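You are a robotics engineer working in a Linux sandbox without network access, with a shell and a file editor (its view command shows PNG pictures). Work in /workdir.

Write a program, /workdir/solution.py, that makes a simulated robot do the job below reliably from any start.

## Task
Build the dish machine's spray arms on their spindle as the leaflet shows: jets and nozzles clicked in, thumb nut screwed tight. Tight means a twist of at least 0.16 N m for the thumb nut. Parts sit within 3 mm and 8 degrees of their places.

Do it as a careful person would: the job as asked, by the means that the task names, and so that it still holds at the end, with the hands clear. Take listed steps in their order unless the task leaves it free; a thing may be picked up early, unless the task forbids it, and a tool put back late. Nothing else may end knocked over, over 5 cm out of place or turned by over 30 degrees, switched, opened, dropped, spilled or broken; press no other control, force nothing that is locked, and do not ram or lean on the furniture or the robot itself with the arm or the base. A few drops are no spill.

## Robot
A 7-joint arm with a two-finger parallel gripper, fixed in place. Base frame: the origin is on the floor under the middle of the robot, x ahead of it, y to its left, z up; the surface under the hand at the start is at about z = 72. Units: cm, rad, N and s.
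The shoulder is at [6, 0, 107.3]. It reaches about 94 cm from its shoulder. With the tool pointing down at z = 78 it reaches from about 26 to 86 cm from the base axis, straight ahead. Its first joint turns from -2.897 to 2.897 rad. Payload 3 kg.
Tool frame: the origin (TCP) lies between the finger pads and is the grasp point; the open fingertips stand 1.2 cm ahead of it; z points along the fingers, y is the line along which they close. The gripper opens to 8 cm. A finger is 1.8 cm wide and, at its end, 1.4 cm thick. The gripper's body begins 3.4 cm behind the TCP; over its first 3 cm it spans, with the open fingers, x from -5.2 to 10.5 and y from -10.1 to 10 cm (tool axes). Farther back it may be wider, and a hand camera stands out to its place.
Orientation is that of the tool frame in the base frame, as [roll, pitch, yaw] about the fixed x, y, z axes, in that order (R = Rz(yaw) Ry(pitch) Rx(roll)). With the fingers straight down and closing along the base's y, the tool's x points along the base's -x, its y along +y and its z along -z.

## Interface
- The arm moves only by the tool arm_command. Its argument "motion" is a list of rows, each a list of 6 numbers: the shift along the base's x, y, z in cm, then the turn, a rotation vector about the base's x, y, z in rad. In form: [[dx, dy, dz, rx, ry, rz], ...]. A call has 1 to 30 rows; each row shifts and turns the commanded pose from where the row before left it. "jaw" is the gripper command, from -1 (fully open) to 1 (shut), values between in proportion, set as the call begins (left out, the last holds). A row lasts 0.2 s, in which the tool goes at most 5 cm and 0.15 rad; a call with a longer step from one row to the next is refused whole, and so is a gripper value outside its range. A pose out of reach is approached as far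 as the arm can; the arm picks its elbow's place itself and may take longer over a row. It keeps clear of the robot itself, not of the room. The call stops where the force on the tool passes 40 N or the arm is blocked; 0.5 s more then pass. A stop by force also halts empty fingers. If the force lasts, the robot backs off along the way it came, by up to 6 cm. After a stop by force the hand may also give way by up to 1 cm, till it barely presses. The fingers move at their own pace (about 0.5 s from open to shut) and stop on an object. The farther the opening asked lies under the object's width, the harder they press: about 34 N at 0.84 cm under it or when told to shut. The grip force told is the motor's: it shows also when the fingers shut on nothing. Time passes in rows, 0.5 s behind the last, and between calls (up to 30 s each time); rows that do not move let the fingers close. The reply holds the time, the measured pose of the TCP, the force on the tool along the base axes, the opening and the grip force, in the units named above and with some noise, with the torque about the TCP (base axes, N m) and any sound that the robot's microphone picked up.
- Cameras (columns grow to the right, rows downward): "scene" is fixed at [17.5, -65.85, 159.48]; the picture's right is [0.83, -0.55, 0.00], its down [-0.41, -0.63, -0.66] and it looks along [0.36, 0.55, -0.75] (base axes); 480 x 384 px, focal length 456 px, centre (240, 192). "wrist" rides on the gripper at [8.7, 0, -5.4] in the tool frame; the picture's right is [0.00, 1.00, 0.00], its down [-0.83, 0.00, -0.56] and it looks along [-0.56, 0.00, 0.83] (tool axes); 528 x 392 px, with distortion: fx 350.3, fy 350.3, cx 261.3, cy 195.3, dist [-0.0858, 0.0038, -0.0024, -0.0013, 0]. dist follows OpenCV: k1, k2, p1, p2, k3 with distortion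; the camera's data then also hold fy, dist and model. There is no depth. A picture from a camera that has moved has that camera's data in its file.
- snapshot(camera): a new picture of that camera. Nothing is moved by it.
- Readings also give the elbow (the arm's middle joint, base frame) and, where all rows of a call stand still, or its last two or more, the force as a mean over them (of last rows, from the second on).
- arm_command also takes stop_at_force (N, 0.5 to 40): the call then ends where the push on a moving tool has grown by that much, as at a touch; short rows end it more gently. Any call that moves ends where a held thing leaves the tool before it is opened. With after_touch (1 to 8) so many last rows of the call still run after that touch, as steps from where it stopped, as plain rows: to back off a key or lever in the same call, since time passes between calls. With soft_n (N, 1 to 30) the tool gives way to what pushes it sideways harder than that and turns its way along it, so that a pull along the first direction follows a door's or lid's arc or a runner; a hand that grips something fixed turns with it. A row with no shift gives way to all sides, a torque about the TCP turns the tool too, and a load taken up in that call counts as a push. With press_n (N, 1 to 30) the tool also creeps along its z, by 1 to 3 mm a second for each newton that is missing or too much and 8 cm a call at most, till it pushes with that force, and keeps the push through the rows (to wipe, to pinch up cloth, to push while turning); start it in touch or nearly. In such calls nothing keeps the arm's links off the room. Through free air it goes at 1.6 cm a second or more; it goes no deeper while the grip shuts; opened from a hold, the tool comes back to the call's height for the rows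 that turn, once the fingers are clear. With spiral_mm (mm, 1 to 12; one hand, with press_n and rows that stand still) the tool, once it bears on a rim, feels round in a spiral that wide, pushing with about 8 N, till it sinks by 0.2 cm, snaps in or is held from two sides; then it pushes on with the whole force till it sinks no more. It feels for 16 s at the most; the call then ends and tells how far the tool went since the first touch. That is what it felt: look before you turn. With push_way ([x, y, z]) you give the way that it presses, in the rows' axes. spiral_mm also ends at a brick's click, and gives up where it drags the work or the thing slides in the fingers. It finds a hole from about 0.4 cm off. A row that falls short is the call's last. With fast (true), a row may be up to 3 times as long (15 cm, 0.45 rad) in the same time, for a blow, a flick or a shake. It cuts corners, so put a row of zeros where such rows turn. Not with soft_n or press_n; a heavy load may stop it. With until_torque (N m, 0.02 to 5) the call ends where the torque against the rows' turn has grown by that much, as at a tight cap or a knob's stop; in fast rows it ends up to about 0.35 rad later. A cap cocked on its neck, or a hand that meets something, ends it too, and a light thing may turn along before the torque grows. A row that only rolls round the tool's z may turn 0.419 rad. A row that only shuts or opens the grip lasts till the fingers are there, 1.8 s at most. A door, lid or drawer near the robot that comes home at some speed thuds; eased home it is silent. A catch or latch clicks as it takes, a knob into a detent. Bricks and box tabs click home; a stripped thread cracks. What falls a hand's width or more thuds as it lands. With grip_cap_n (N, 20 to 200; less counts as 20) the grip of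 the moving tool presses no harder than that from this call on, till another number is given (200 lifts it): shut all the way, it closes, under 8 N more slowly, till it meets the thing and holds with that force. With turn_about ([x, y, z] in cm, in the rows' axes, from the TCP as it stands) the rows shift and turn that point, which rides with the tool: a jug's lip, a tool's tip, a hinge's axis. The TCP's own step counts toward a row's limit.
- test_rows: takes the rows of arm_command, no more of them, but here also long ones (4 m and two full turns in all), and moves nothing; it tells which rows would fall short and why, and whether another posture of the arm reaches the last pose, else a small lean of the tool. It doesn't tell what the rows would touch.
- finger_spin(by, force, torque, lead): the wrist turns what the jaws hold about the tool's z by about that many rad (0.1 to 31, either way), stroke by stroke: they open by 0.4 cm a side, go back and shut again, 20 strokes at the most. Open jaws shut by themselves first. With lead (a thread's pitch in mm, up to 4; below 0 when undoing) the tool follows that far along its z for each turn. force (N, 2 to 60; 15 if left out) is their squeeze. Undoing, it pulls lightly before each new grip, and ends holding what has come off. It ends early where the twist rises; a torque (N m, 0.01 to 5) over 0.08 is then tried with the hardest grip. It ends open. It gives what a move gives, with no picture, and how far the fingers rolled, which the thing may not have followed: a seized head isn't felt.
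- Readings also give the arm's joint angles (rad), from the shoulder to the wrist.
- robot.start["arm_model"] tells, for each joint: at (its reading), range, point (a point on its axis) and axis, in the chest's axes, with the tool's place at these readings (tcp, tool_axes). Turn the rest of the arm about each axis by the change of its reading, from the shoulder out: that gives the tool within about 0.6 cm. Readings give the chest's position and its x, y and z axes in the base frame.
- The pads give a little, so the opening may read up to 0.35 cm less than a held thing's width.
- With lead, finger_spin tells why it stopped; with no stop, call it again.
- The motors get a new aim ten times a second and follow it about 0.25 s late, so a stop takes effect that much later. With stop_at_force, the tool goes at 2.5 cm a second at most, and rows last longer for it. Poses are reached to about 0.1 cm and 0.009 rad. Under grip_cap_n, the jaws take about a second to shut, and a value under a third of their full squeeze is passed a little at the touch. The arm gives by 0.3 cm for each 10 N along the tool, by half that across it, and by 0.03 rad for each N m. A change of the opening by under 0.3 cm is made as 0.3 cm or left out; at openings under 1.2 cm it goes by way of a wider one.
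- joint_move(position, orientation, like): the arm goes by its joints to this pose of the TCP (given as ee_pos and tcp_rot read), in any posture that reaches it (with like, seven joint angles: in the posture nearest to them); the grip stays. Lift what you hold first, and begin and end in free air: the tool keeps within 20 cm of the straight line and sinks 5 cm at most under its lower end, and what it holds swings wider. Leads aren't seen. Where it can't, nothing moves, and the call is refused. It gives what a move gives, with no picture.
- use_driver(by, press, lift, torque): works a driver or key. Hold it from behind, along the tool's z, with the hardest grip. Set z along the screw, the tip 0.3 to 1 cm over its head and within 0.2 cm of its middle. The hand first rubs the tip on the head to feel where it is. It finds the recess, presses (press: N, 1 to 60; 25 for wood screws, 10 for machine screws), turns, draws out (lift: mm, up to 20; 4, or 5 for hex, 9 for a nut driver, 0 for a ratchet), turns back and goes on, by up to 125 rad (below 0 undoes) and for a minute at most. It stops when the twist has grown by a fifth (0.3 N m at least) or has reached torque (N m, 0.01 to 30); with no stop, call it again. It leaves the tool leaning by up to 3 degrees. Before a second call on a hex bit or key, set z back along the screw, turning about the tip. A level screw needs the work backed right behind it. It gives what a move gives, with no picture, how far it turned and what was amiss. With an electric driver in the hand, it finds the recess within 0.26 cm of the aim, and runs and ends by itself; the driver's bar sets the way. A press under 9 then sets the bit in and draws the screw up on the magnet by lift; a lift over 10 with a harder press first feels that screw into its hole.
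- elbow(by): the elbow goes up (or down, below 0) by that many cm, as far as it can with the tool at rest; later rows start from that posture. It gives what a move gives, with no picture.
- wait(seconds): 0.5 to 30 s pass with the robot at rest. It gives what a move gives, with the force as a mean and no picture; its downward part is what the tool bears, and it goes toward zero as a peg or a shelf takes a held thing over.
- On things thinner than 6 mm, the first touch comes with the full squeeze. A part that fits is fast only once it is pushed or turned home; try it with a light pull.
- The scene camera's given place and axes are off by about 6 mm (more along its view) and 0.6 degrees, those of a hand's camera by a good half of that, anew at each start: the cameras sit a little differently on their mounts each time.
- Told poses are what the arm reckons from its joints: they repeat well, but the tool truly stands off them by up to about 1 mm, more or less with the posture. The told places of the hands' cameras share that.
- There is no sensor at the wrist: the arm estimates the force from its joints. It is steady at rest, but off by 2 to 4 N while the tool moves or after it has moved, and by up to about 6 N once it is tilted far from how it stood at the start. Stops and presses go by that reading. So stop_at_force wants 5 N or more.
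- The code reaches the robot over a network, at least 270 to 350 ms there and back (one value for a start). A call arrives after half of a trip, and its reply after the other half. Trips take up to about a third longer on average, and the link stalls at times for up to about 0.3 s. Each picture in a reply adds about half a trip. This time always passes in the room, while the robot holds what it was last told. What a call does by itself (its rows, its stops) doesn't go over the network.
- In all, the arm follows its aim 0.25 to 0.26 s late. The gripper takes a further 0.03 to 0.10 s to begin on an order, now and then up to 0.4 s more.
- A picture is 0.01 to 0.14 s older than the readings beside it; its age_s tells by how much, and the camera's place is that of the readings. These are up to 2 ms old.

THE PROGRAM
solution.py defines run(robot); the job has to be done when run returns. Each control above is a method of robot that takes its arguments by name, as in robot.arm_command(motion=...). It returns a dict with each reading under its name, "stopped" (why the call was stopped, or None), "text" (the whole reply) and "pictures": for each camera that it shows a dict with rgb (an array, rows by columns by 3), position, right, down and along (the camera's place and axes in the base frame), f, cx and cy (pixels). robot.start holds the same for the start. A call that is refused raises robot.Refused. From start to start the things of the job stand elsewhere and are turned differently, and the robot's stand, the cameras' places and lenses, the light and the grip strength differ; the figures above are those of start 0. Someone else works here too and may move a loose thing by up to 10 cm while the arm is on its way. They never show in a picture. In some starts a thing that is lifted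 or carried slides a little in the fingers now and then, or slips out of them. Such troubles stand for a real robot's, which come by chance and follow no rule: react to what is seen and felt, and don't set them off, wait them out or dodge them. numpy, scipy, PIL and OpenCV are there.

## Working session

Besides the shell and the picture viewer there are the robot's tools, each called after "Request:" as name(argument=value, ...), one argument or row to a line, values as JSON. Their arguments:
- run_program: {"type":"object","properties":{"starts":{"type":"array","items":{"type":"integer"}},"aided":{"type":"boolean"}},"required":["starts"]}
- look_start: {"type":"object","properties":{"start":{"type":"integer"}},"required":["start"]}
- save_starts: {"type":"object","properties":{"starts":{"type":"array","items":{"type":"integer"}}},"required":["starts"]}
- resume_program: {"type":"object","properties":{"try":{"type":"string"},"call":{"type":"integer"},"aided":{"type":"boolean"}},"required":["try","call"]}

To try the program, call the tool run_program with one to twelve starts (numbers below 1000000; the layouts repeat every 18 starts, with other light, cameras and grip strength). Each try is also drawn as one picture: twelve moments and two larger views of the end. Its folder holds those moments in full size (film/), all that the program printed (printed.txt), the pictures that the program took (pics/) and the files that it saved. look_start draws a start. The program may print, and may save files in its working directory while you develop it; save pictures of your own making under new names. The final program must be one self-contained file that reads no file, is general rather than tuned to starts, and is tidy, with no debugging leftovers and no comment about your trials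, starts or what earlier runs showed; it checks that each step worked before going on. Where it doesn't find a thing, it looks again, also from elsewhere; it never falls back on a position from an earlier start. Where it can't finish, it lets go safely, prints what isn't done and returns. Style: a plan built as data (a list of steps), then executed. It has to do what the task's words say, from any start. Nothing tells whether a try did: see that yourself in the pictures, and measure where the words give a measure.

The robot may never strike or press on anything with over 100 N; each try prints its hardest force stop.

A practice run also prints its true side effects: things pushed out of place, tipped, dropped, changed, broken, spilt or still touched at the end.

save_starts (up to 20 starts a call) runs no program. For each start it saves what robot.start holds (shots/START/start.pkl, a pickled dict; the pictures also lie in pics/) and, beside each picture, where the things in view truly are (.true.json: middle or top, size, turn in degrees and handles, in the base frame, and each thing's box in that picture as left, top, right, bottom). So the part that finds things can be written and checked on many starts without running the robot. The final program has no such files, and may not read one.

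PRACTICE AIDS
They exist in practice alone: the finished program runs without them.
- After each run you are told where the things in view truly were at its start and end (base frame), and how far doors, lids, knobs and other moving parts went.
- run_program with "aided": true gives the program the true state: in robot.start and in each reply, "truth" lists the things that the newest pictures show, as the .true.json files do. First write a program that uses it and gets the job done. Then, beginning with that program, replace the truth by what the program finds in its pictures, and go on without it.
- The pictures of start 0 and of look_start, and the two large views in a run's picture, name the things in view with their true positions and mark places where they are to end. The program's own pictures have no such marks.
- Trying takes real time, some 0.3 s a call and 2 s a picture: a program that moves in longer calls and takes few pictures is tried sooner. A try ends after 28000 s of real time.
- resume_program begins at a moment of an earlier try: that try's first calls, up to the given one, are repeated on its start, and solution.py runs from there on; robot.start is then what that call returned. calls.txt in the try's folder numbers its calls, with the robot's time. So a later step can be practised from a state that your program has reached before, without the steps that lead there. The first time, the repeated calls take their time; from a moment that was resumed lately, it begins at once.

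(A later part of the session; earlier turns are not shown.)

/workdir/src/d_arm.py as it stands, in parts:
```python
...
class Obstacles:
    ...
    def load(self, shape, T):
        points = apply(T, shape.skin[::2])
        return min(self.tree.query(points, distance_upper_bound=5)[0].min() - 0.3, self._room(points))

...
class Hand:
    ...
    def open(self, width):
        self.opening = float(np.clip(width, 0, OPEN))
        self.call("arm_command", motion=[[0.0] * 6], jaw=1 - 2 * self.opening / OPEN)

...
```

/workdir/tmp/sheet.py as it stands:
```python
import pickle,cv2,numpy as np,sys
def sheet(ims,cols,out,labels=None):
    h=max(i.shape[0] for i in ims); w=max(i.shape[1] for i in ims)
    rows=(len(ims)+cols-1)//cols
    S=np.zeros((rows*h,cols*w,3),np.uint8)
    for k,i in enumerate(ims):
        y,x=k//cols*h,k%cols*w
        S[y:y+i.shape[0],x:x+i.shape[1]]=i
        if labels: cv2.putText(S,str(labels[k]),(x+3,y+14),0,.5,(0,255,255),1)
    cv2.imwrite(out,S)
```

```bash
cd /workdir && cat src/e_plan.py; cat tmp/dv.py; cat tmp/p1.py; cat tmp/d1.py
```

```text
# ---------------------------------------------------------------- planning

PAD_MIDDLE, PAD_HALF = np.array([0, 0, 0.3]), 0.9
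PAD_CORNERS = np.array([(-0.9, 0, 1.2), (0.9, 0, 1.2)])
SIDEWAYS = -75 * DEG


@dataclass
class Grip:
    tool: np.ndarray
    hold: np.ndarray
    width: float
    cost: float
    opening: float = OPEN


def hand_pitch(hold):
    """The pitch that the hand has while a part held like this stands upright."""
    return math.atan2(-hold[0, 2], -hold[2, 2])


def upended(shape, T):
    """The same pose of a part that has two like faces, with the other face as its top."""
    return T @ pose(2 * shape.middle, spin(X * math.pi))


def closings(part):
    """The lines along which the fingers may close on a part: (direction, width, points of contact)."""
    shape, axes = part.shape, part.at[:3, :3]
    band = apply(part.at, np.outer(np.linspace(*shape.band, 9), Z))
    if shape.sockets:
        ways = [axes @ level((side + turn) * DEG) for side in (90, -90) for turn in (0, 14, -14, 27, -27)]
    else:
        first = unit(np.cross(axes[:, 2], Z if abs(axes[2, 2]) < 0.999 else X))
        ways = [spin(axes[:, 2] * turn * DEG) @ first for turn in range(0, 360, 15)]
    found = [(way, shape.width, band) for way in ways]
    if part.small:
        found += [(side * axes[:, 2], shape.high[2] - shape.low[2], part.middle[None]) for side in (1, -1)]
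    return [closing for closing in found if abs(closing[0][2]) < 0.55]


def grips(part, to_fit):
    """The grips on a part that the table allows; with to_fit, only those it can be fitted with."""
    shape, found = part.shape, []
    offsets = np.stack(np.meshgrid(np.arange(-14, 15) * 0.07, [0], np.arange(3, 22) * 0.06), -1).reshape(-1, 3)
    for (way, width, contacts), pitch in itertools.product(closings(part), np.arange(-45, 31, 5) * DEG):
        ahead = spin(-way * pitch) @ unit(way * way[2] - Z)
        axes = np.c_[np.cross(way, ahead), way, ahead]
        at = upended(shape, part.at) if shape.two_faced and (axes.T @ part.at[:3, 2]) @ (1, 0, -1) < 0 else part.at
        local = pose(axes=axes.T) @ shifted(at, -contacts.mean(0))
        inset = PAD_HALF - abs(offsets[:, None] + (contacts - contacts.mean(0)) @ axes - PAD_MIDDLE).max(-1)
        bite = ramp(inset, 0, 0.5).mean(1)
        height = contacts.mean(0)[2] - offsets @ axes[2]
        floor = TABLE + 0.1 + (width / 2 + 2.0) * abs(way[2])
        cost = np.where((bite > 0.2) & (height + (PAD_CORNERS @ axes[2]).min() > floor), 2.5 * (1 - bite), np.inf)
        cost += 0.3 * abs(offsets[:, 0]) + 3 * abs(way[2]) + 1.5 * (len(contacts) == 1) + 0.5 * pitch ** 2
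        if to_fit:
            cost += fitting_cost(shape, local, offsets) if len(contacts) > 1 else np.inf
        while np.isfinite(cost).any():
            best = cost.argmin()
            tool = pose(contacts.mean(0) - axes @ offsets[best], axes)
            found.append(Grip(tool, inv(tool) @ at, width, cost[best]))
            cost[height < height[best] + 0.3] = np.inf
    return found


def fitting_cost(shape, local, offsets):
    """How ill a hold suits the fitting of a part, for each offset of the part in the pads."""
    pitch, up = hand_pitch(local), local[:3, 2]
    proud = (PAD_MIDDLE - local[:3, 3] - offsets) @ up - PAD_HALF * abs(up).sum()
    if shape in (JET, NOZZLE):
        cost = min(abs(pitch - SIDEWAYS) * 3, abs(pitch) * 3)
        return np.where((proud > 0.1) & (cost < 0.7), cost, np.inf)
    if shape is NUT:
        return np.where((proud > 0) & (abs(offsets[:, 0]) < 0.04) & (abs(pitch) < 4 * DEG), abs(pitch) * 8, np.inf)
    if shape.sockets:
        return np.where((proud > 0.3) & (abs(pitch) < 31 * DEG), abs(pitch) + 2 * abs(local[1, 0]), np.inf)
    cost = min(abs(pitch - SIDEWAYS) + 0.3, abs(pitch)) if -92 * DEG < pitch < 31 * DEG else np.inf
    return np.where(proud > -0.2, cost, np.inf)


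def laying(shape, hold, gap):
    """How to lay a held part on the table so that it is easy to fit next: (cost, hand's pose at heading 0)."""
    if shape in (JET, NOZZLE):
        rests = [(90, 12, 0)]
    elif shape is NUT:
        rests = [(0, 25, 0), (90, 9, 4), (180, 10, 9)]
    else:
        rests = [(0, 25, 0), (180, 25, 0), (90, 9, 2)] if shape.two_faced else [(0, 8, 0)]
    pitches = np.arange(-60, 31, 2) * DEG
    ups = np.array([hand_axes(0, pitch)[2] for pitch in pitches])
    part_low = (apply(hold, shape.skin) @ ups.T).min(0)
    hand_low = np.minimum((PAD_CORNERS @ ups.T).min(0) - 0.08, (BODY_CORNERS @ ups.T).min(0) - 0.25)
    fall, tilts = np.maximum(part_low - hand_low, 0), np.arccos(np.clip(ups @ hold[:3, 2], -1, 1)) / DEG
    cost = np.min([np.where(abs(tilts - tilt) < off, extra + abs(tilts - tilt) / off * 1.5, np.inf)
                   for tilt, off, extra in rests], 0) + np.where(fall < 0.5, 3 * fall, np.inf) + 0.3 * pitches ** 2
    best = cost.argmin()
    return cost[best], pose(Z * (TABLE + 0.04 + fall[best] - part_low[best]), hand_axes(0, pitches[best]))


class Planner:
    """Picks poses for the hand that the arm reaches and that keep clear of things."""

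    def __init__(self, hand, world):
        self.hand, self.world = hand, world

    def obstacles(self, *without, extra=()):
        return Obstacles(self.world.things + list(extra), without)

    def best(self, tools, costs, check, enough=6):
        """The cheapest of the poses, as (cost, index); check(index) adds to the cost, or is None if ruled out."""
        if not len(tools):
            return None
        joints, strain = self.hand.chain.postures(tools)
        costs = np.array(costs) + 0.5 * strain + 0.08 * norm(joints - self.hand.joints, axis=1)
        found = []
        for index in np.argsort(costs)[:np.isfinite(costs).sum()]:
            if len(found) >= enough or (found and costs[index] > min(found)[0]):
                break
            extra = check(index)
            if extra is not None:
                found.append((costs[index] + extra, index))
        return min(found, default=None)

    @staticmethod
    def crowding(obstacles, tool, gap, lifts=(0, 2, 5, 9), spare=0.12):
        """A cost for little room round the hand at a pose and above it; None for too little."""
        body, fingers = 99, 99
        for lift in lifts:
            body = min(body, obstacles.body(shifted(tool, Z * lift)))
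            fingers = min(fingers, obstacles.fingers(shifted(tool, Z * lift), gap, with_table=False))
            if body < 0.2 or fingers < spare:
                return None
        return 1.2 * ramp(body, 1.2, 0.2) + ramp(fingers, 0.5, 0.1)

    def grip(self, part, to_fit, extra=(), near=None):
        """The best grip on a part, to fit it with or else to lay it elsewhere; None if there is none."""
        obstacles = self.obstacles(part, extra=extra)
        options = grips(part, to_fit)
        for grip in options:
            if not to_fit:
                grip.cost += laying(part.shape, grip.hold, grip.width)[0]
            if near is not None:
                grip.cost += 2 * norm(turn_between(near, grip.tool))
        options = sorted((grip for grip in options if grip.cost < np.inf), key=lambda grip: grip.cost)[:900]
        overhead = Obstacles(self.world.all("leaflet") + [thing for thing in self.world.things + list(extra)
                                                          if thing.fitted], ())
        if any(overhead.load(part.shape, shifted(part.at, Z * lift)) < 0.1 for lift in np.arange(2.5, 10)):
            return None

        def check(index):
            grip = options[index]
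            for play, cost in ((1.5, 0), (0.7, 0.6)):
                crowding = self.crowding(obstacles, grip.tool, grip.width + play)
                if crowding is not None:
                    grip.opening = grip.width + play
                    return crowding + cost
            return None
        found = self.best([grip.tool for grip in options], [grip.cost for grip in options], check, 12)
        return options[found[1]] if found else None

    def seating(self, hold, gap, seat, obstacles, spins=np.arange(0, 360, 7.5) * DEG, lifts=(0, 2, 5)):
        """The best pose of the hand that brings a held part to a seat, as (cost, pose); None if there is none."""
        tools = [seat @ pose(axes=spin(Z * turn)) @ inv(hold) for turn in spins]
        found = self.best(tools, np.zeros(len(tools)),
                          lambda index: self.crowding(obstacles, tools[index], gap + 0.8, lifts, -0.5), 48)
        return found and (found[0], tools[found[1]])

    def spot(self, part, hold, gap, extra):
        """A pose of the hand that lays a held part on a bare place, from where it is easy to fit."""
        cost, laid = laying(part.shape, hold, gap)
        if cost == np.inf:
            return None
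        obstacles, spots = self.obstacles(part), self.world.bare[::3]
        room = obstacles.tree.query(np.c_[spots, np.full(len(spots), TABLE + 0.5)])[0] - part.shape.reach
        costs = (0.04 * norm(spots - self.hand.aim[:2, 3], axis=1) + 0.06 * abs(norm(spots, axis=1) - 58)
                 + 3 * ramp(room, 8, 2) + 3 * ramp(norm(spots - self.world.one("spindle").at[:2, 3], axis=1), 29, 18))
        tried = []
        for spot in spots[room > 2][np.argsort(costs[room > 2])]:
            if len(tried) > 40:
                break
            if not self.world.on_table(spot, 5 + part.shape.reach) or any(norm(spot - other) < 4 for other in tried):
                continue
            tried.append(spot)
            tools = [pose((*spot, 0), spin(Z * heading)) @ laid for heading in np.arange(0, 360, 30) * DEG]
            awkward = [(tool @ hold)[:2, 2] @ unit(spot) for tool in tools]

            def check(index):
                tool = tools[index]
                crowding = self.crowding(obstacles, tool, gap + 1.2, (0, 3))
                later = Thing(part.kind, at_rest(part.shape, tool @ hold))
                return crowding if crowding is not None and self._can_go_on(part, later, extra) else None
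            found = self.best(tools, awkward, check, 1)
            if found:
                return tools[found[1]]
        return None

    def _can_go_on(self, part, later, extra):
        before, part.at = part.at, later.at
        grip = self.grip(part, part.shape is not NUT or tilt_of(later.at) < 0.1, extra)
        part.at = before
        return grip is not None

    def viewpoint(self, point, ray, distance, obstacles):
        """A pose of the hand from which the camera sees a point along a ray; None if there is none."""
        tools, costs = [], []
        for heading, pitch in itertools.product(np.arange(0, 360, 30) * DEG, np.arange(-45, 31, 15) * DEG):
            axes = hand_axes(heading + bearing(point), pitch)
            x, y, z = MOUNT[:3, :3].T @ axes.T @ ray
            if abs(x) < 0.42 * z and -0.36 * z < y < 0.16 * z:
                tools.append(pose(point - ray * distance - axes @ MOUNT[:3, 3], axes))
                costs.append(math.hypot(x, y + 0.1) + 0.2 * pitch ** 2 + 0.3 * norm(turn_between(self.hand.aim, tools[-1])))
        found = self.best(tools, costs, lambda index: 0 if obstacles.hand(tools[index], OPEN) > 1.5 else None, 1)
        return found and tools[found[1]]

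    def turning(self, arm, angle):
        """The poses of the hand that, astride a fitted arm, turn it by an angle; None if there are none."""
        obstacles, shape = self.obstacles(arm), arm.shape
        centre = self.world.one("spindle").at[:3, 3]
        turns = np.linspace(0, angle, 2 + int(abs(angle) / (3 * DEG)))
        ways = [[nudged(arm.at @ pose((end * reach, 0, 1.6), hand_axes(heading)), np.r_[0, 0, 0, Z * turn], centre)
                 for turn in turns]
                for end in (1, -1) for reach in (0.6 * shape.high[0], shape.high[0] - 1.4) for heading in (0, math.pi)]

        def check(index):
            way = ways[index]
            joints, strain = self.hand.chain.postures(way)
            costs = [self.crowding(obstacles, tool, 2 * shape.solids[1].high[1] + 1.6) for tool in way[::3] + way[-1:]]
            smooth = np.isfinite(strain).all() and abs(np.diff(joints, axis=0)).max() < 0.5
            return max(costs) + 0.5 * strain.max() if smooth and None not in costs else None
        found = self.best([way[0] for way in ways], np.zeros(len(ways)), check, 8)
        return found and ways[found[1]]
import sys,glob,pickle,time,os
sys.path.insert(0,'/workdir/tmp')
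from sheet import sheet
for _f in sorted(glob.glob('/workdir/src/[a-z]_*.py')): exec(compile(open(_f).read(),_f,'exec'))
np.set_printoptions(suppress=True,linewidth=200,precision=3)
RUNS=sorted(glob.glob('/workdir/runs/00[89]_*'))
def load(f,eye):
    d=pickle.load(open(f,'rb')); v=View(d['pic'],8. if d['gap']>7.8 else d['gap'],eye); v.d=d; v.rgb=d['pic']['rgb']; return v
def overlay(v,items,centre=None,half=60,s=4,gamma=1,dots=True):
    if centre is None: centre=v.project(apply(items[0][1],items[0][0].middle))
    hw=np.array([half,half] if np.isscalar(half) else half)
    M=np.array([[s,0,s*(hw[0]-centre[0])],[0,s,s*(hw[1]-centre[1])]],float)
    im=cv2.warpAffine(np.ascontiguousarray(v.rgb[:,:,::-1]),M,(int(2*hw[0]*s),int(2*hw[1]*s)),flags=cv2.INTER_CUBIC)
    im=(255*(im/255.)**gamma).astype('u1')
    for sh,T in items:
        _,px,n,o=v.contour(sh,inv(v.camera)@T)
        for p,oo in zip(px@M[:,:2].T+M[:,2],o):
            if dots: cv2.circle(im,(int(p[0]*4),int(p[1]*4)),4,(0,255,255) if oo else (255,0,255),-1,cv2.LINE_AA,2)
    return im
NAME={'arm bearing':'bearing','arm spacer':'spacer','thrust washer':'washer','rinse nozzle':'nozzle','thumb nut':'nut','nozzle rack':'rack','jet rack':'rack','spray arm leaflet':'leaflet'}
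def truth_poses(t):
    k=NAME.get(t['name'],t['name']); sh=KINDS[k][0]; c=np.array(t['centre'],float); yaw=t['yaw']*DEG; tilt=t['tilt']*DEG
    if k=='rack': return k,[pose((c[0],c[1],72),spin(Z*yaw))]
    if k=='leaflet': return k,[pose(c,spin(Z*yaw))]
    Rs=[spin(Z*yaw)] if t['tilt']==0 else [tipped(yaw+j*np.pi/2,tilt) for j in range(4)]
    return k,[pose(c-R@sh.middle,R) for R in Rs]
def world(i):
    eye=Eye(); eye.mount,eye.white,eye.table,th,bare=pickle.load(open(f'/workdir/tmp/w{i}.pkl','rb'))
    w=World(); w.things=[Thing(*t) for t in th]; w.bare=bare; w.rim=cv2.convexHull(bare.astype('f4'))
    return w,[load(f'{RUNS[i]}/s{j}.pkl',eye) for j in range(6)],pickle.load(open(RUNS[i]+'/truth.pk','rb'))
exec(open('tmp/dv.py').read())
st,L=pickle.load(open('runs/010_start0/q.pkl','rb'))
class Rb: start=st
def one(i):
    w,V,T=world(i); hand=Hand(Rb); pl=Planner(hand,w); sp=w.one('spindle'); s=f'{i}: r={norm(sp.at[:2,3]):.0f} '; t0=time.time()
    if i==0: n=w.one('nut'); n.at=upended(NUT,n.at)
    b=bearing(sp.middle); res=[]
    hold=pose((-1.158,0,.818),hand_axes(0,SIDEWAYS).T)
    for off in (45,-45,30,-30,60,-60):
        A=Thing('wash arm',pose(sp.at[:3,3]+Z*4.5,spin(Z*(b+off*DEG))),fitted=True); B=Thing('rinse arm',pose(sp.at[:3,3]+Z*9.1,spin(Z*(b+(off+90)*DEG))),fitted=True)
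        c=0
        for arm,ex in((A,[A]),(B,[A,B])):
            ob=pl.obstacles(w.one('wash arm'),extra=ex)
            for x in arm.shape.sockets:
                f=pl.seating(hold,2.1,arm.at@pose((x,0,arm.shape.seat-.05*abs(x))) if 0 else arm.at@pose((x,0,arm.shape.seat)),ob); c+=f[0] if f else 99
        res.append((round(c,1),off,A,B))
    s+=str([r[0] for r in res]); _,off,A,B=min(res,key=lambda r:r[0])
    for th in w.things:
        if th.shape.band is None: continue
        ex={'bearing':[],'wash arm':[],'red jet':[A],'blue jet':[A],'spacer':[A],'rinse arm':[A]}.get(th.kind,[A,B])
        g=pl.grip(th,True,ex)
        if g is None:
            g2=pl.grip(th,False); s+=f' | {th.kind} r={norm(th.middle[:2]):.0f} d={norm((th.middle-sp.middle)[:2]):.0f} t={tilt_of(th.at)/DEG:.0f} STAGE '
            if g2 is None: s+='!!NONE'; continue
            hand.aim=g2.tool; t=pl.spot(th,g2.hold,g2.width,ex)
            s+=f'c{g2.cost:.1f} w{g2.width:.1f} ->'+(f'{tilt_of(t@g2.hold)/DEG:.0f} {norm((t-g2.tool)[:2,3]):.0f}cm' if t is not None else '!!NOSPOT')
        elif g.cost>2.6 or g.opening<g.width+1: s+=f' | {th.kind} c{g.cost:.1f} o{g.opening-g.width:.1f}'
    return s+f' t={time.time()-t0:.0f}'
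if __name__=='__main__':
    import multiprocessing as mp
    cv2.setNumThreads(1)
    with mp.Pool(2) as p:
        for s in p.imap(one,[int(a) for a in sys.argv[1:]] or range(18)): print(s,flush=True)
exec(open('tmp/dv.py').read())
def one(run):
    t0=time.time(); eye=Eye(); V=[load(f'{run}/s{i}.pkl',eye) for i in range(6)]; calibrate(eye,V); [v.layers.clear() for v in V]
    w=World(); w.map_table(V); w.read(V,False); true_up(eye,V,[t for t in w.things if t.kind!='leaflet']); w.read(V); c=pickle.load(open('tmp/cams.pkl','rb'))[run]
    T=pickle.load(open(run+'/truth.pk','rb')); s=f'{int(run[-3:])%18} t={time.time()-t0:.0f} missing={w.missing()} cam{(turn_between(c,eye.mount)*1000).round()}'
    for th in w.things:
        if th.kind in('spindle',): continue
        c=[t for t in T if NAME.get(t['name'],t['name'])==th.kind]
        t=min(c,key=lambda t:norm(th.middle-t['centre'])); d=th.middle-t['centre']
        if th.kind=='leaflet': s+=f"| leaf {th.score:.2f} {(np.array(t['centre'])-th.at[:3,3])@spin(Z*bearing(th.at[:3,0]))[:,0]:.1f} {wrap(bearing(th.at[:3,0])-(t['yaw']+90)*DEG)/DEG:.1f}"; continue
        if th.kind=='rack': d[2]=0
        dt=tilt_of(th.at)/DEG-t['tilt']
        if th.shape.two_faced: dt=min(abs(dt),abs(180-tilt_of(th.at)/DEG-t['tilt']))
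        if norm(d)>.45 or abs(dt)>12 or th.score<.5 or th.kind=='nut': s+=f"| {th.kind} {th.score:.2f} d={norm(d):.1f} dt={dt:.0f} "
    pickle.dump((eye.mount,eye.white,eye.table,[(t.kind,t.at,t.score) for t in w.things],w.bare),open(f'tmp/w{int(run[-3:])%18}.pkl','wb'))
    return s
if __name__=='__main__':
    import multiprocessing as mp
    cv2.setNumThreads(1)
    R=[RUNS[int(a)] for a in sys.argv[1:]] or RUNS
    with mp.Pool(2) as p:
        for s in p.imap(one,R): print(s,flush=True)
```

View /workdir/start0/pics/000_scene.png

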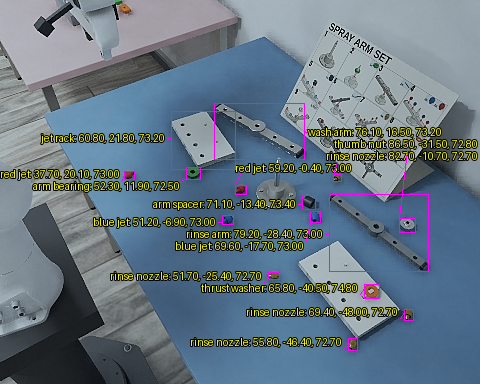

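```bash
cd /workdir && ls runs; ls runs/007_start0 runs/007_start0/pics runs/006_start0/pics runs/005_start0/pics; cat tmp/lib1.py; cat tmp/sheet.py; cat start0/pics/000_scene.json | head -c 1500; ls shots/0 shots/0/pics; head -c 2500 shots/0/pics/*scene.true.json
```

```text
002_start0
004_start0
005_start0
006_start0
007_start0
008_start108
008_start109
008_start110
008_start111
008_start112
008_start113
008_start114
008_start115
008_start116
008_start117
008_start118
008_start119
009_start120
009_start121
009_start122
009_start123
009_start124
009_start125
010_start0
runs/005_start0/pics:
000_scene.json
000_scene.png
000_wrist.json
000_wrist.png
014_wrist.json
014_wrist.png
017_wrist.json
017_wrist.png
020_wrist.json
020_wrist.png
024_wrist.json
024_wrist.png
026_wrist.json
026_wrist.png
030_wrist.json
030_wrist.png
035_wrist.json
035_wrist.png
041_wrist.json
041_wrist.png
045_wrist.json
045_wrist.png
047_wrist.json
047_wrist.png
051_wrist.json
051_wrist.png
052_scene.json
052_scene.png

runs/006_start0/pics:
053_scene.json
053_scene.png
058_wrist.json
058_wrist.png
060_wrist.json
060_wrist.png
063_wrist.json
063_wrist.png
070_wrist.json
070_wrist.png
071_scene.json
071_scene.png
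073_wrist.json
073_wrist.png
076_wrist.json
076_wrist.png
078_wrist.json
078_wrist.png
081_wrist.json
081_wrist.png
084_wrist.json
084_wrist.png

runs/007_start0:
calls.txt
d0.pkl
d1.pkl
film
film.png
pics
printed.txt
solution.py

runs/007_start0/pics:
083_wrist.json
083_wrist.png
094_wrist.json
094_wrist.png
099_wrist.json
099_wrist.png
import numpy as np, pickle, math
from scipy.spatial.transform import Rotation as Rot
DOWN=np.diag([-1.,1,-1])
np.set_printoptions(suppress=True,linewidth=200)
def rv(v): return Rot.from_rotvec(v).as_matrix()
class B:
    def __init__(s,robot):
        s.r=robot; s.last=robot.start; s.n=0
        s.p,s.R=s.meas()
    def meas(s): return np.array(s.last['ee_pos'],float),Rot.from_euler('xyz',s.last['tcp_rot']).as_matrix()
    def rows(s,p,R,step=5,turn=0.15):
        d=np.array(p)-s.p; w=Rot.from_matrix(R@s.R.T).as_rotvec()
        n=max(1,math.ceil(max(np.linalg.norm(d)/step,np.linalg.norm(w)/turn)*1.01))
        return [[float(x) for x in np.r_[d,w]/n]]*n
    def show(s,tag):
        p,R=s.meas(); L=s.last
        extra=[l for l in L['text'].split('\n') if not l.startswith(('time','ee_pos','tcp_rot','contact','moment','finger_gap','grasp_f','joint','elbow','chest'))]
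        print(tag,np.round(s.p,2),'err',np.round(p-s.p,2),np.round(Rot.from_matrix(R@s.R.T).as_rotvec()*1000),'F',L['contact_force'],'gap',L['finger_gap'],L['grasp_force'],'t',L['time'],L['stopped'] or '',extra or '')
    def go(s,p=None,R=None,step=4,turn=.14,z=0,**k):
        R=s.R if R is None else R; p=s.p if p is None else np.array(p,float)
        rows=s.rows(p,R,step,turn)+[[0]*6]*z
        for i in range(0,len(rows),30):
            s.last=s.r.arm_command(motion=rows[i:i+30],**k)
        s.p,s.R=p,R; s.show('go')
        if s.last['stopped'] or 'press_n' in k or 'soft_n' in k: s.p,s.R=s.meas()
        return s.last
    def by(s,d,**k): return s.go(s.p+d,**k)
    def jaw(s,w,**k):
        s.last=s.r.arm_command(motion=[[0]*6],jaw=1-w/4,**k); s.show('jaw')
    def wait(s,t): s.last=s.r.wait(seconds=t); s.show('wait')
    def jm(s,p,R,**k):
        s.last=s.r.joint_move(position=[float(x) for x in p],orientation=[float(x) for x in Rot.from_matrix(R).as_euler('xyz')],**k); s.p,s.R=np.array(p,float),R; s.show('jm'); print(s.last['joint angles'])
    def snap(s,name,cam='wrist',what=()):
        r=s.r.snapshot(camera=cam)
        pickle.dump(dict(pic=r['pictures'][cam],p=s.p,R=s.R,truth=r.get('truth'),gap=s.last['finger_gap']),open(name+'.pkl','wb'))
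        print('snap',name,[(t['name'],t['centre'],t['yaw'],t['tilt']) for t in (r.get('truth') or []) if t['name'] in what])
        return r
def tool(yaw=0,pitch=0): return rv([0,0,yaw])@rv([0,-pitch,0])@DOWN
CAM=np.array([8.7,0,-5.4]); AL=np.array([-.56,0,.83])
def aim(target,R,dist): return np.array(target)-R@(CAM+AL*dist)
D=np.pi/180
import pickle,cv2,numpy as np,sys
def sheet(ims,cols,out,labels=None):
    h=max(i.shape[0] for i in ims); w=max(i.shape[1] for i in ims)
    rows=(len(ims)+cols-1)//cols
    S=np.zeros((rows*h,cols*w,3),np.uint8)
    for k,i in enumerate(ims):
        y,x=k//cols*h,k%cols*w
        S[y:y+i.shape[0],x:x+i.shape[1]]=i
        if labels: cv2.putText(S,str(labels[k]),(x+3,y+14),0,.5,(0,255,255),1)
    cv2.imwrite(out,S)
{"position": [17.5, -65.85, 159.48], "right": [0.8349, -0.5504, 0.0], "down": [-0.4143, -0.6285, -0.6583], "along": [0.3623, 0.5496, -0.7528], "f": 456.3, "cx": 240.0, "cy": 192.0, "age_s": 0.122}shots/0:
pics
start.pkl

shots/0/pics:
000_scene.json
000_scene.png
000_scene.true.json
000_wrist.json
000_wrist.png
000_wrist.true.json
{"time_s": 0.0, "things": [{"name": "arm bearing", "centre": [52.3, 11.9, 72.5], "size": [3.6, 3.6, 1.0], "yaw": 104.0, "tilt": 0, "foot_top_z": [72.0, 73.0], "box": [186, 167, 200, 179]}, {"name": "wash arm", "centre": [76.1, 16.5, 73.2], "size": [31.6, 4.8, 2.4], "yaw": -74.0, "tilt": 0, "foot_top_z": [72.0, 74.4], "box": [214, 103, 304, 159]}, {"name": "arm spacer", "centre": [71.1, -13.4, 73.4], "size": [2.8, 2.8, 2.2], "yaw": 20.0, "tilt": 90, "foot_top_z": [71.4, 75.3], "box": [302, 195, 315, 209]}, {"name": "rinse arm", "centre": [79.2, -28.4, 73.0], "size": [27.6, 3.6, 2.0], "yaw": -82.0, "tilt": 0, "foot_top_z": [72.0, 74.0], "box": [329, 194, 428, 271]}, {"name": "thrust washer", "centre":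 [65.8, -40.5, 74.8], "size": [3.0, 3.0, 0.4], "yaw": -92.0, "tilt": 0, "foot_top_z": [74.6, 75.0], "box": [364, 284, 379, 298]}, {"name": "red jet", "centre": [59.2, -0.4, 73.0], "size": [2.1, 2.1, 2.6], "yaw": 99.0, "tilt": 90, "foot_top_z": [71.8, 74.3], "box": [235, 185, 246, 194]}, {"name": "blue jet", "centre": [69.6, -17.7, 73.0], "size": [2.1, 2.1, 2.6], "yaw": -134.0, "tilt": 90, "foot_top_z": [72.0, 74.1], "box": [310, 211, 320, 222]}, {"name": "blue jet", "centre": [51.2, -6.9, 73.0], "size": [2.1, 2.1, 2.6], "yaw": 3.0, "tilt": 90, "foot_top_z": [72.0, 74.1], "box": [222, 215, 233, 224]}, {"name": "red jet", "centre": [37.7, 20.1, 73.0], "size": [2.1, 2.1, 2.6], "yaw": 179.0, "tilt": 90, "foot_top_z": [72.0, 74.1], "box": [124, 171, 134, 179]}, {"name": "rinse nozzle", "centre": [82.7, -10.7, 72.7], "size": [1.5, 1.5, 2.3], "yaw": -169.0, "tilt": 90, "foot_top_z": [72.0, 73.5], "box": [333, 174, 341, 181]}, {"name": "rinse nozzle", "centre": [51.7, -25.4, 72.7], "size": [1.5, 1.5, 2.3], "yaw": 150.0, "tilt": 90, "foot_top_z": [72.0, 73.5], "box": [268, 272, 279, 279]}, {"name": "rinse nozzle", "centre": [55.8, -46.4, 72.7], "size": [1.5, 1.5, 2.3], "yaw": 25.0, "tilt": 90, "foot_top_z": [72.0, 73.5], "box": [348, 338, 357, 350]}, {"name": "rinse nozzle", "centre": [69.4, -48.0, 72.7], "size": [1.5, 1.5, 2.3], "yaw": 120.0, "tilt": 90, "foot_top_z": [71.7, 73.8], "box": [404, 309, 413, 320]}, {"name": "thumb nut", "centre": [86.5, -31.5, 72.8], "size": [3.4, 3.4, 1.6], "yaw": -93.0, "tilt": 180, "foot_top_z": [72.0, 73.6], "box": [399, 218, 415, 232]}, {"name": "jet rack", "centre": [60.8, 21.8, 73.2], "size": [20.0, 11.0, 2.5], "yaw": -97.0, "tilt": 0, "foot_top_z": [72.0, 74.5], "box": [171, 111, 235, 169]}]}
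```

```bash
cd /workdir && python -c "
import cv2,sys
sys.path.insert(0,'tmp')
from sheet import sheet
fs=['005_start0/pics/017_wrist','005_start0/pics/024_wrist','005_start0/pics/026_wrist','005_start0/pics/041_wrist','005_start0/pics/045_wrist','006_start0/pics/063_wrist','006_start0/pics/073_wrist','006_start0/pics/078_wrist','007_start0/pics/094_wrist']
sheet([cv2.imread('runs/'+f+'.png') for f in fs],3,'tmp/a.png',fs)
"; cat runs/007_start0/printed.txt | cut -c1-400 | tail -30; cat runs/007_start0/calls.txt | tail -18 | cut -c1-220
```

```text
jaw [ 57.34 -14.61  78.78] err [ 0.01 -0.03  0.18] [-0. -3. -2.] F [0.6, 0.4, -0.1] gap 3.96 0.1 t 97.8  ['mean force: [0.76, 0.45, -0.43]']
wait [ 57.34 -14.61  78.78] err [ 0.01 -0.03  0.18] [-0. -3. -2.] F [0.8, 0.5, -0.5] gap 3.96 0.1 t 99.1  ['mean force: [0.67, 0.47, -0.32]']
go [ 57.35 -14.64  79.96] err [-0.09  0.2  -0.95] [ 9. 18. -1.] F [2.5, 1.0, 4.9] gap 3.99 0.9 t 100.7  
wait [ 57.35 -14.64  79.96] err [-0.1   0.21 -0.95] [ 8. 19. -1.] F [2.5, 1.1, 4.8] gap 3.99 0.2 t 102.0  ['mean force: [2.41, 0.95, 4.78]']
go [ 57.35 -14.64  81.46] err [-0.2   0.16 -1.23] [ 5. 29.  0.] F [0.4, 2.8, -2.7] gap 3.99 0.1 t 104.0  
wait [ 57.35 -14.64  81.46] err [-0.19  0.16 -1.23] [ 5. 29.  0.] F [0.3, 2.8, -2.7] gap 3.99 0.0 t 105.3  ['mean force: [0.38, 2.73, -2.67]']
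wait [ 57.35 -14.64  81.46] err [-0.19  0.16 -1.23] [ 5. 29. -2.] F [0.3, 2.6, -2.5] gap 3.99 0.0 t 107.1  ['mean force: [0.38, 2.71, -2.69]']
go [ 55.35 -12.64  81.46] err [-0.23  0.16 -1.19] [ 0. 34.  3.] F [1.3, 0.5, -1.2] gap 3.99 0.2 t 108.5  ['mean force: [0.8, 0.64, -1.06]']
snap d0 [('wash arm', [66.5, -6.0, 77.7], -135.0, 0), ('red jet', [59.2, -0.4, 73.0], 99.0, 90), ('red jet', [57.7, -14.8, 78.6], 133.0, 0)]
go [ 55.35 -12.64  93.46] err [-0.24  0.16 -1.18] [ 1. 36.  3.] F [1.3, 0.7, -2.8] gap 3.99 0.0 t 110.5  
go [ 60. -14.  95.] err [-0.23  0.23 -1.18] [  4. -30.  21.] F [-0.3, 1.1, -0.8] gap 3.99 0.1 t 115.3  
[-0.023, 0.192, -0.232, 2.206, 0.084, 0.723, -0.333]
go [ 70.  -13.4  88. ] err [-0.3   0.15 -1.25] [  4. -24.  21.] F [0.1, 0.8, 0.7] gap 3.99 0.2 t 117.1  
snap d1 [('arm spacer', [71.1, -13.4, 73.4], 20.0, 90)]
62 89.4 s snapshot
63 92.2 s arm_command
64 92.5 s snapshot
65 95.2 s arm_command
66 95.5 s snapshot
67 97.8 s arm_command
68 99.1 s wait
69 100.7 s arm_command
70 102.0 s wait
71 104.0 s arm_command
72 105.3 s wait
73 107.1 s wait
74 108.5 s arm_command
75 108.8 s snapshot
76 110.5 s arm_command
77 115.3 s arm_command
78 117.1 s arm_command
79 117.4 s snapshot
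```

View /workdir/tmp/a.png

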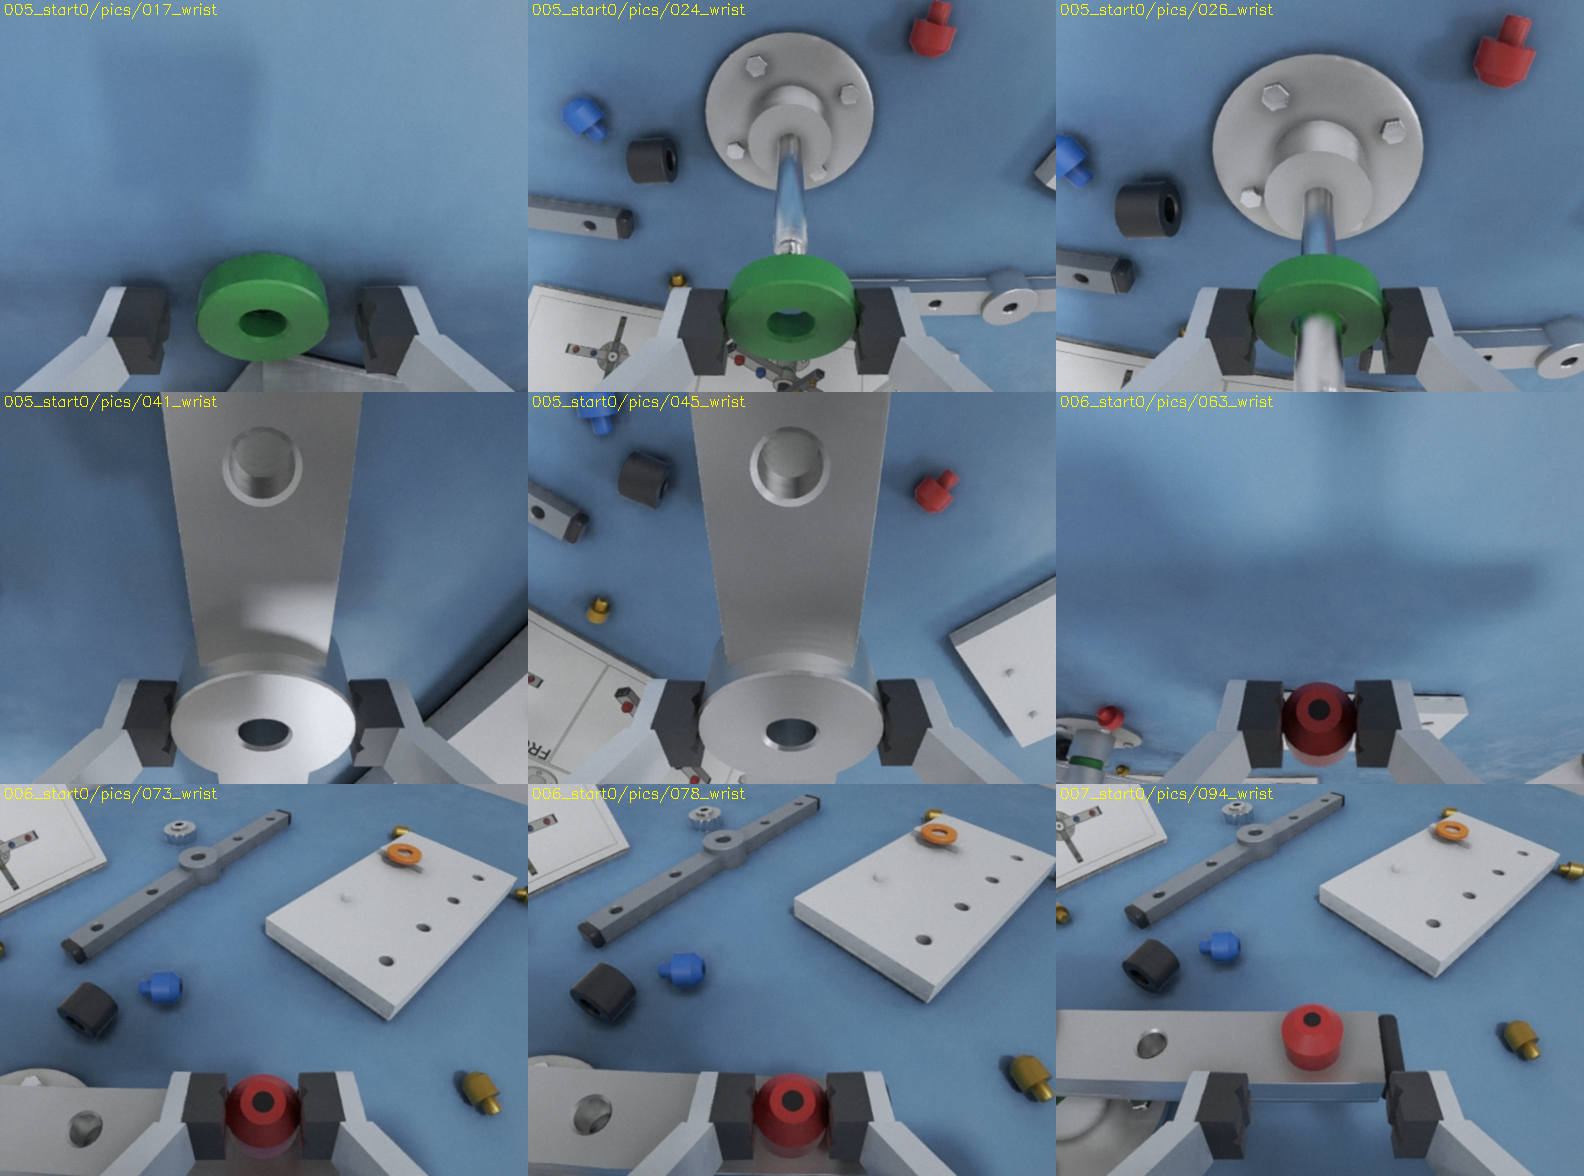

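```bash
cd /workdir && cat tmp/lf.py; ls runs/004_start0 runs/008_start108; python -c "
import pickle,cv2
d=pickle.load(open('runs/008_start108/l.pkl','rb'))
im=cv2.resize(d['pic']['rgb'][:,:,::-1],None,fx=2.4,fy=2.4,interpolation=cv2.INTER_CUBIC)
cv2.imwrite('tmp/a.png',im)"
```

```text
import sys,glob; sys.path.insert(0,'tmp')
from v0 import *; from sheet import sheet
ims=[]
for n in range(108,126):
    d=glob.glob(f'runs/00[89]_start{n}')[0]
    T={}
    for f in glob.glob(d+'/*.pkl'):
        for t in pickle.load(open(f,'rb'))['truth'] or []: T[(t['name'],tuple(t['centre']))]=t
    pickle.dump(list(T.values()),open(d+'/truth.pk','wb'))
    L=[t for t in T.values() if 'leaflet' in t['name']]
    if not L: print(n,'none'); continue
    t=L[0]; a=np.radians(t['yaw']); ex=np.array([np.cos(a),np.sin(a),0]); f=np.array([-ex[1],ex[0],0]); up=f*.52+np.array([0,0,.854])
    if n==108: print(t)
    v=load(d+'/l.pkl'); S=9
    A,B=np.meshgrid(np.arange(-24,24,1/S),np.arange(17,-17,-1/S)); uv=v.project(np.array(t['centre'])+A[...,None]*ex+B[...,None]*up).astype('f4')
    ims.append(cv2.remap(v.rgb[:,:,::-1].copy(),uv[...,0],uv[...,1],cv2.INTER_CUBIC)[110:300,100:420])
sheet(ims,5,'tmp/a.png')
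runs/004_start0:
calls.txt
f0.pkl
f100.pkl
f150.pkl
f175.pkl
f200.pkl
f50.pkl
film
film.png
h0.pkl
h1.pkl
h2.pkl
h3.pkl
h4.pkl
h5.pkl
p0.pkl
p1.pkl
p10.pkl
p11.pkl
p12.pkl
p13.pkl
p14.pkl
p15.pkl
p16.pkl
p17.pkl
p18.pkl
p19.pkl
p2.pkl
p20.pkl
p21.pkl
p22.pkl
p23.pkl
p24.pkl
p25.pkl
p26.pkl
p27.pkl
p28.pkl
p3.pkl
p4.pkl
p5.pkl
p6.pkl
p7.pkl
p8.pkl
p9.pkl
pics
printed.txt
solution.py

runs/008_start108:
calls.txt
f.pkl
film
film.png
l.pkl
pics
printed.txt
s0.pkl
s1.pkl
s2.pkl
s3.pkl
s4.pkl
s5.pkl
sc.pkl
solution.py
truth.pk
```

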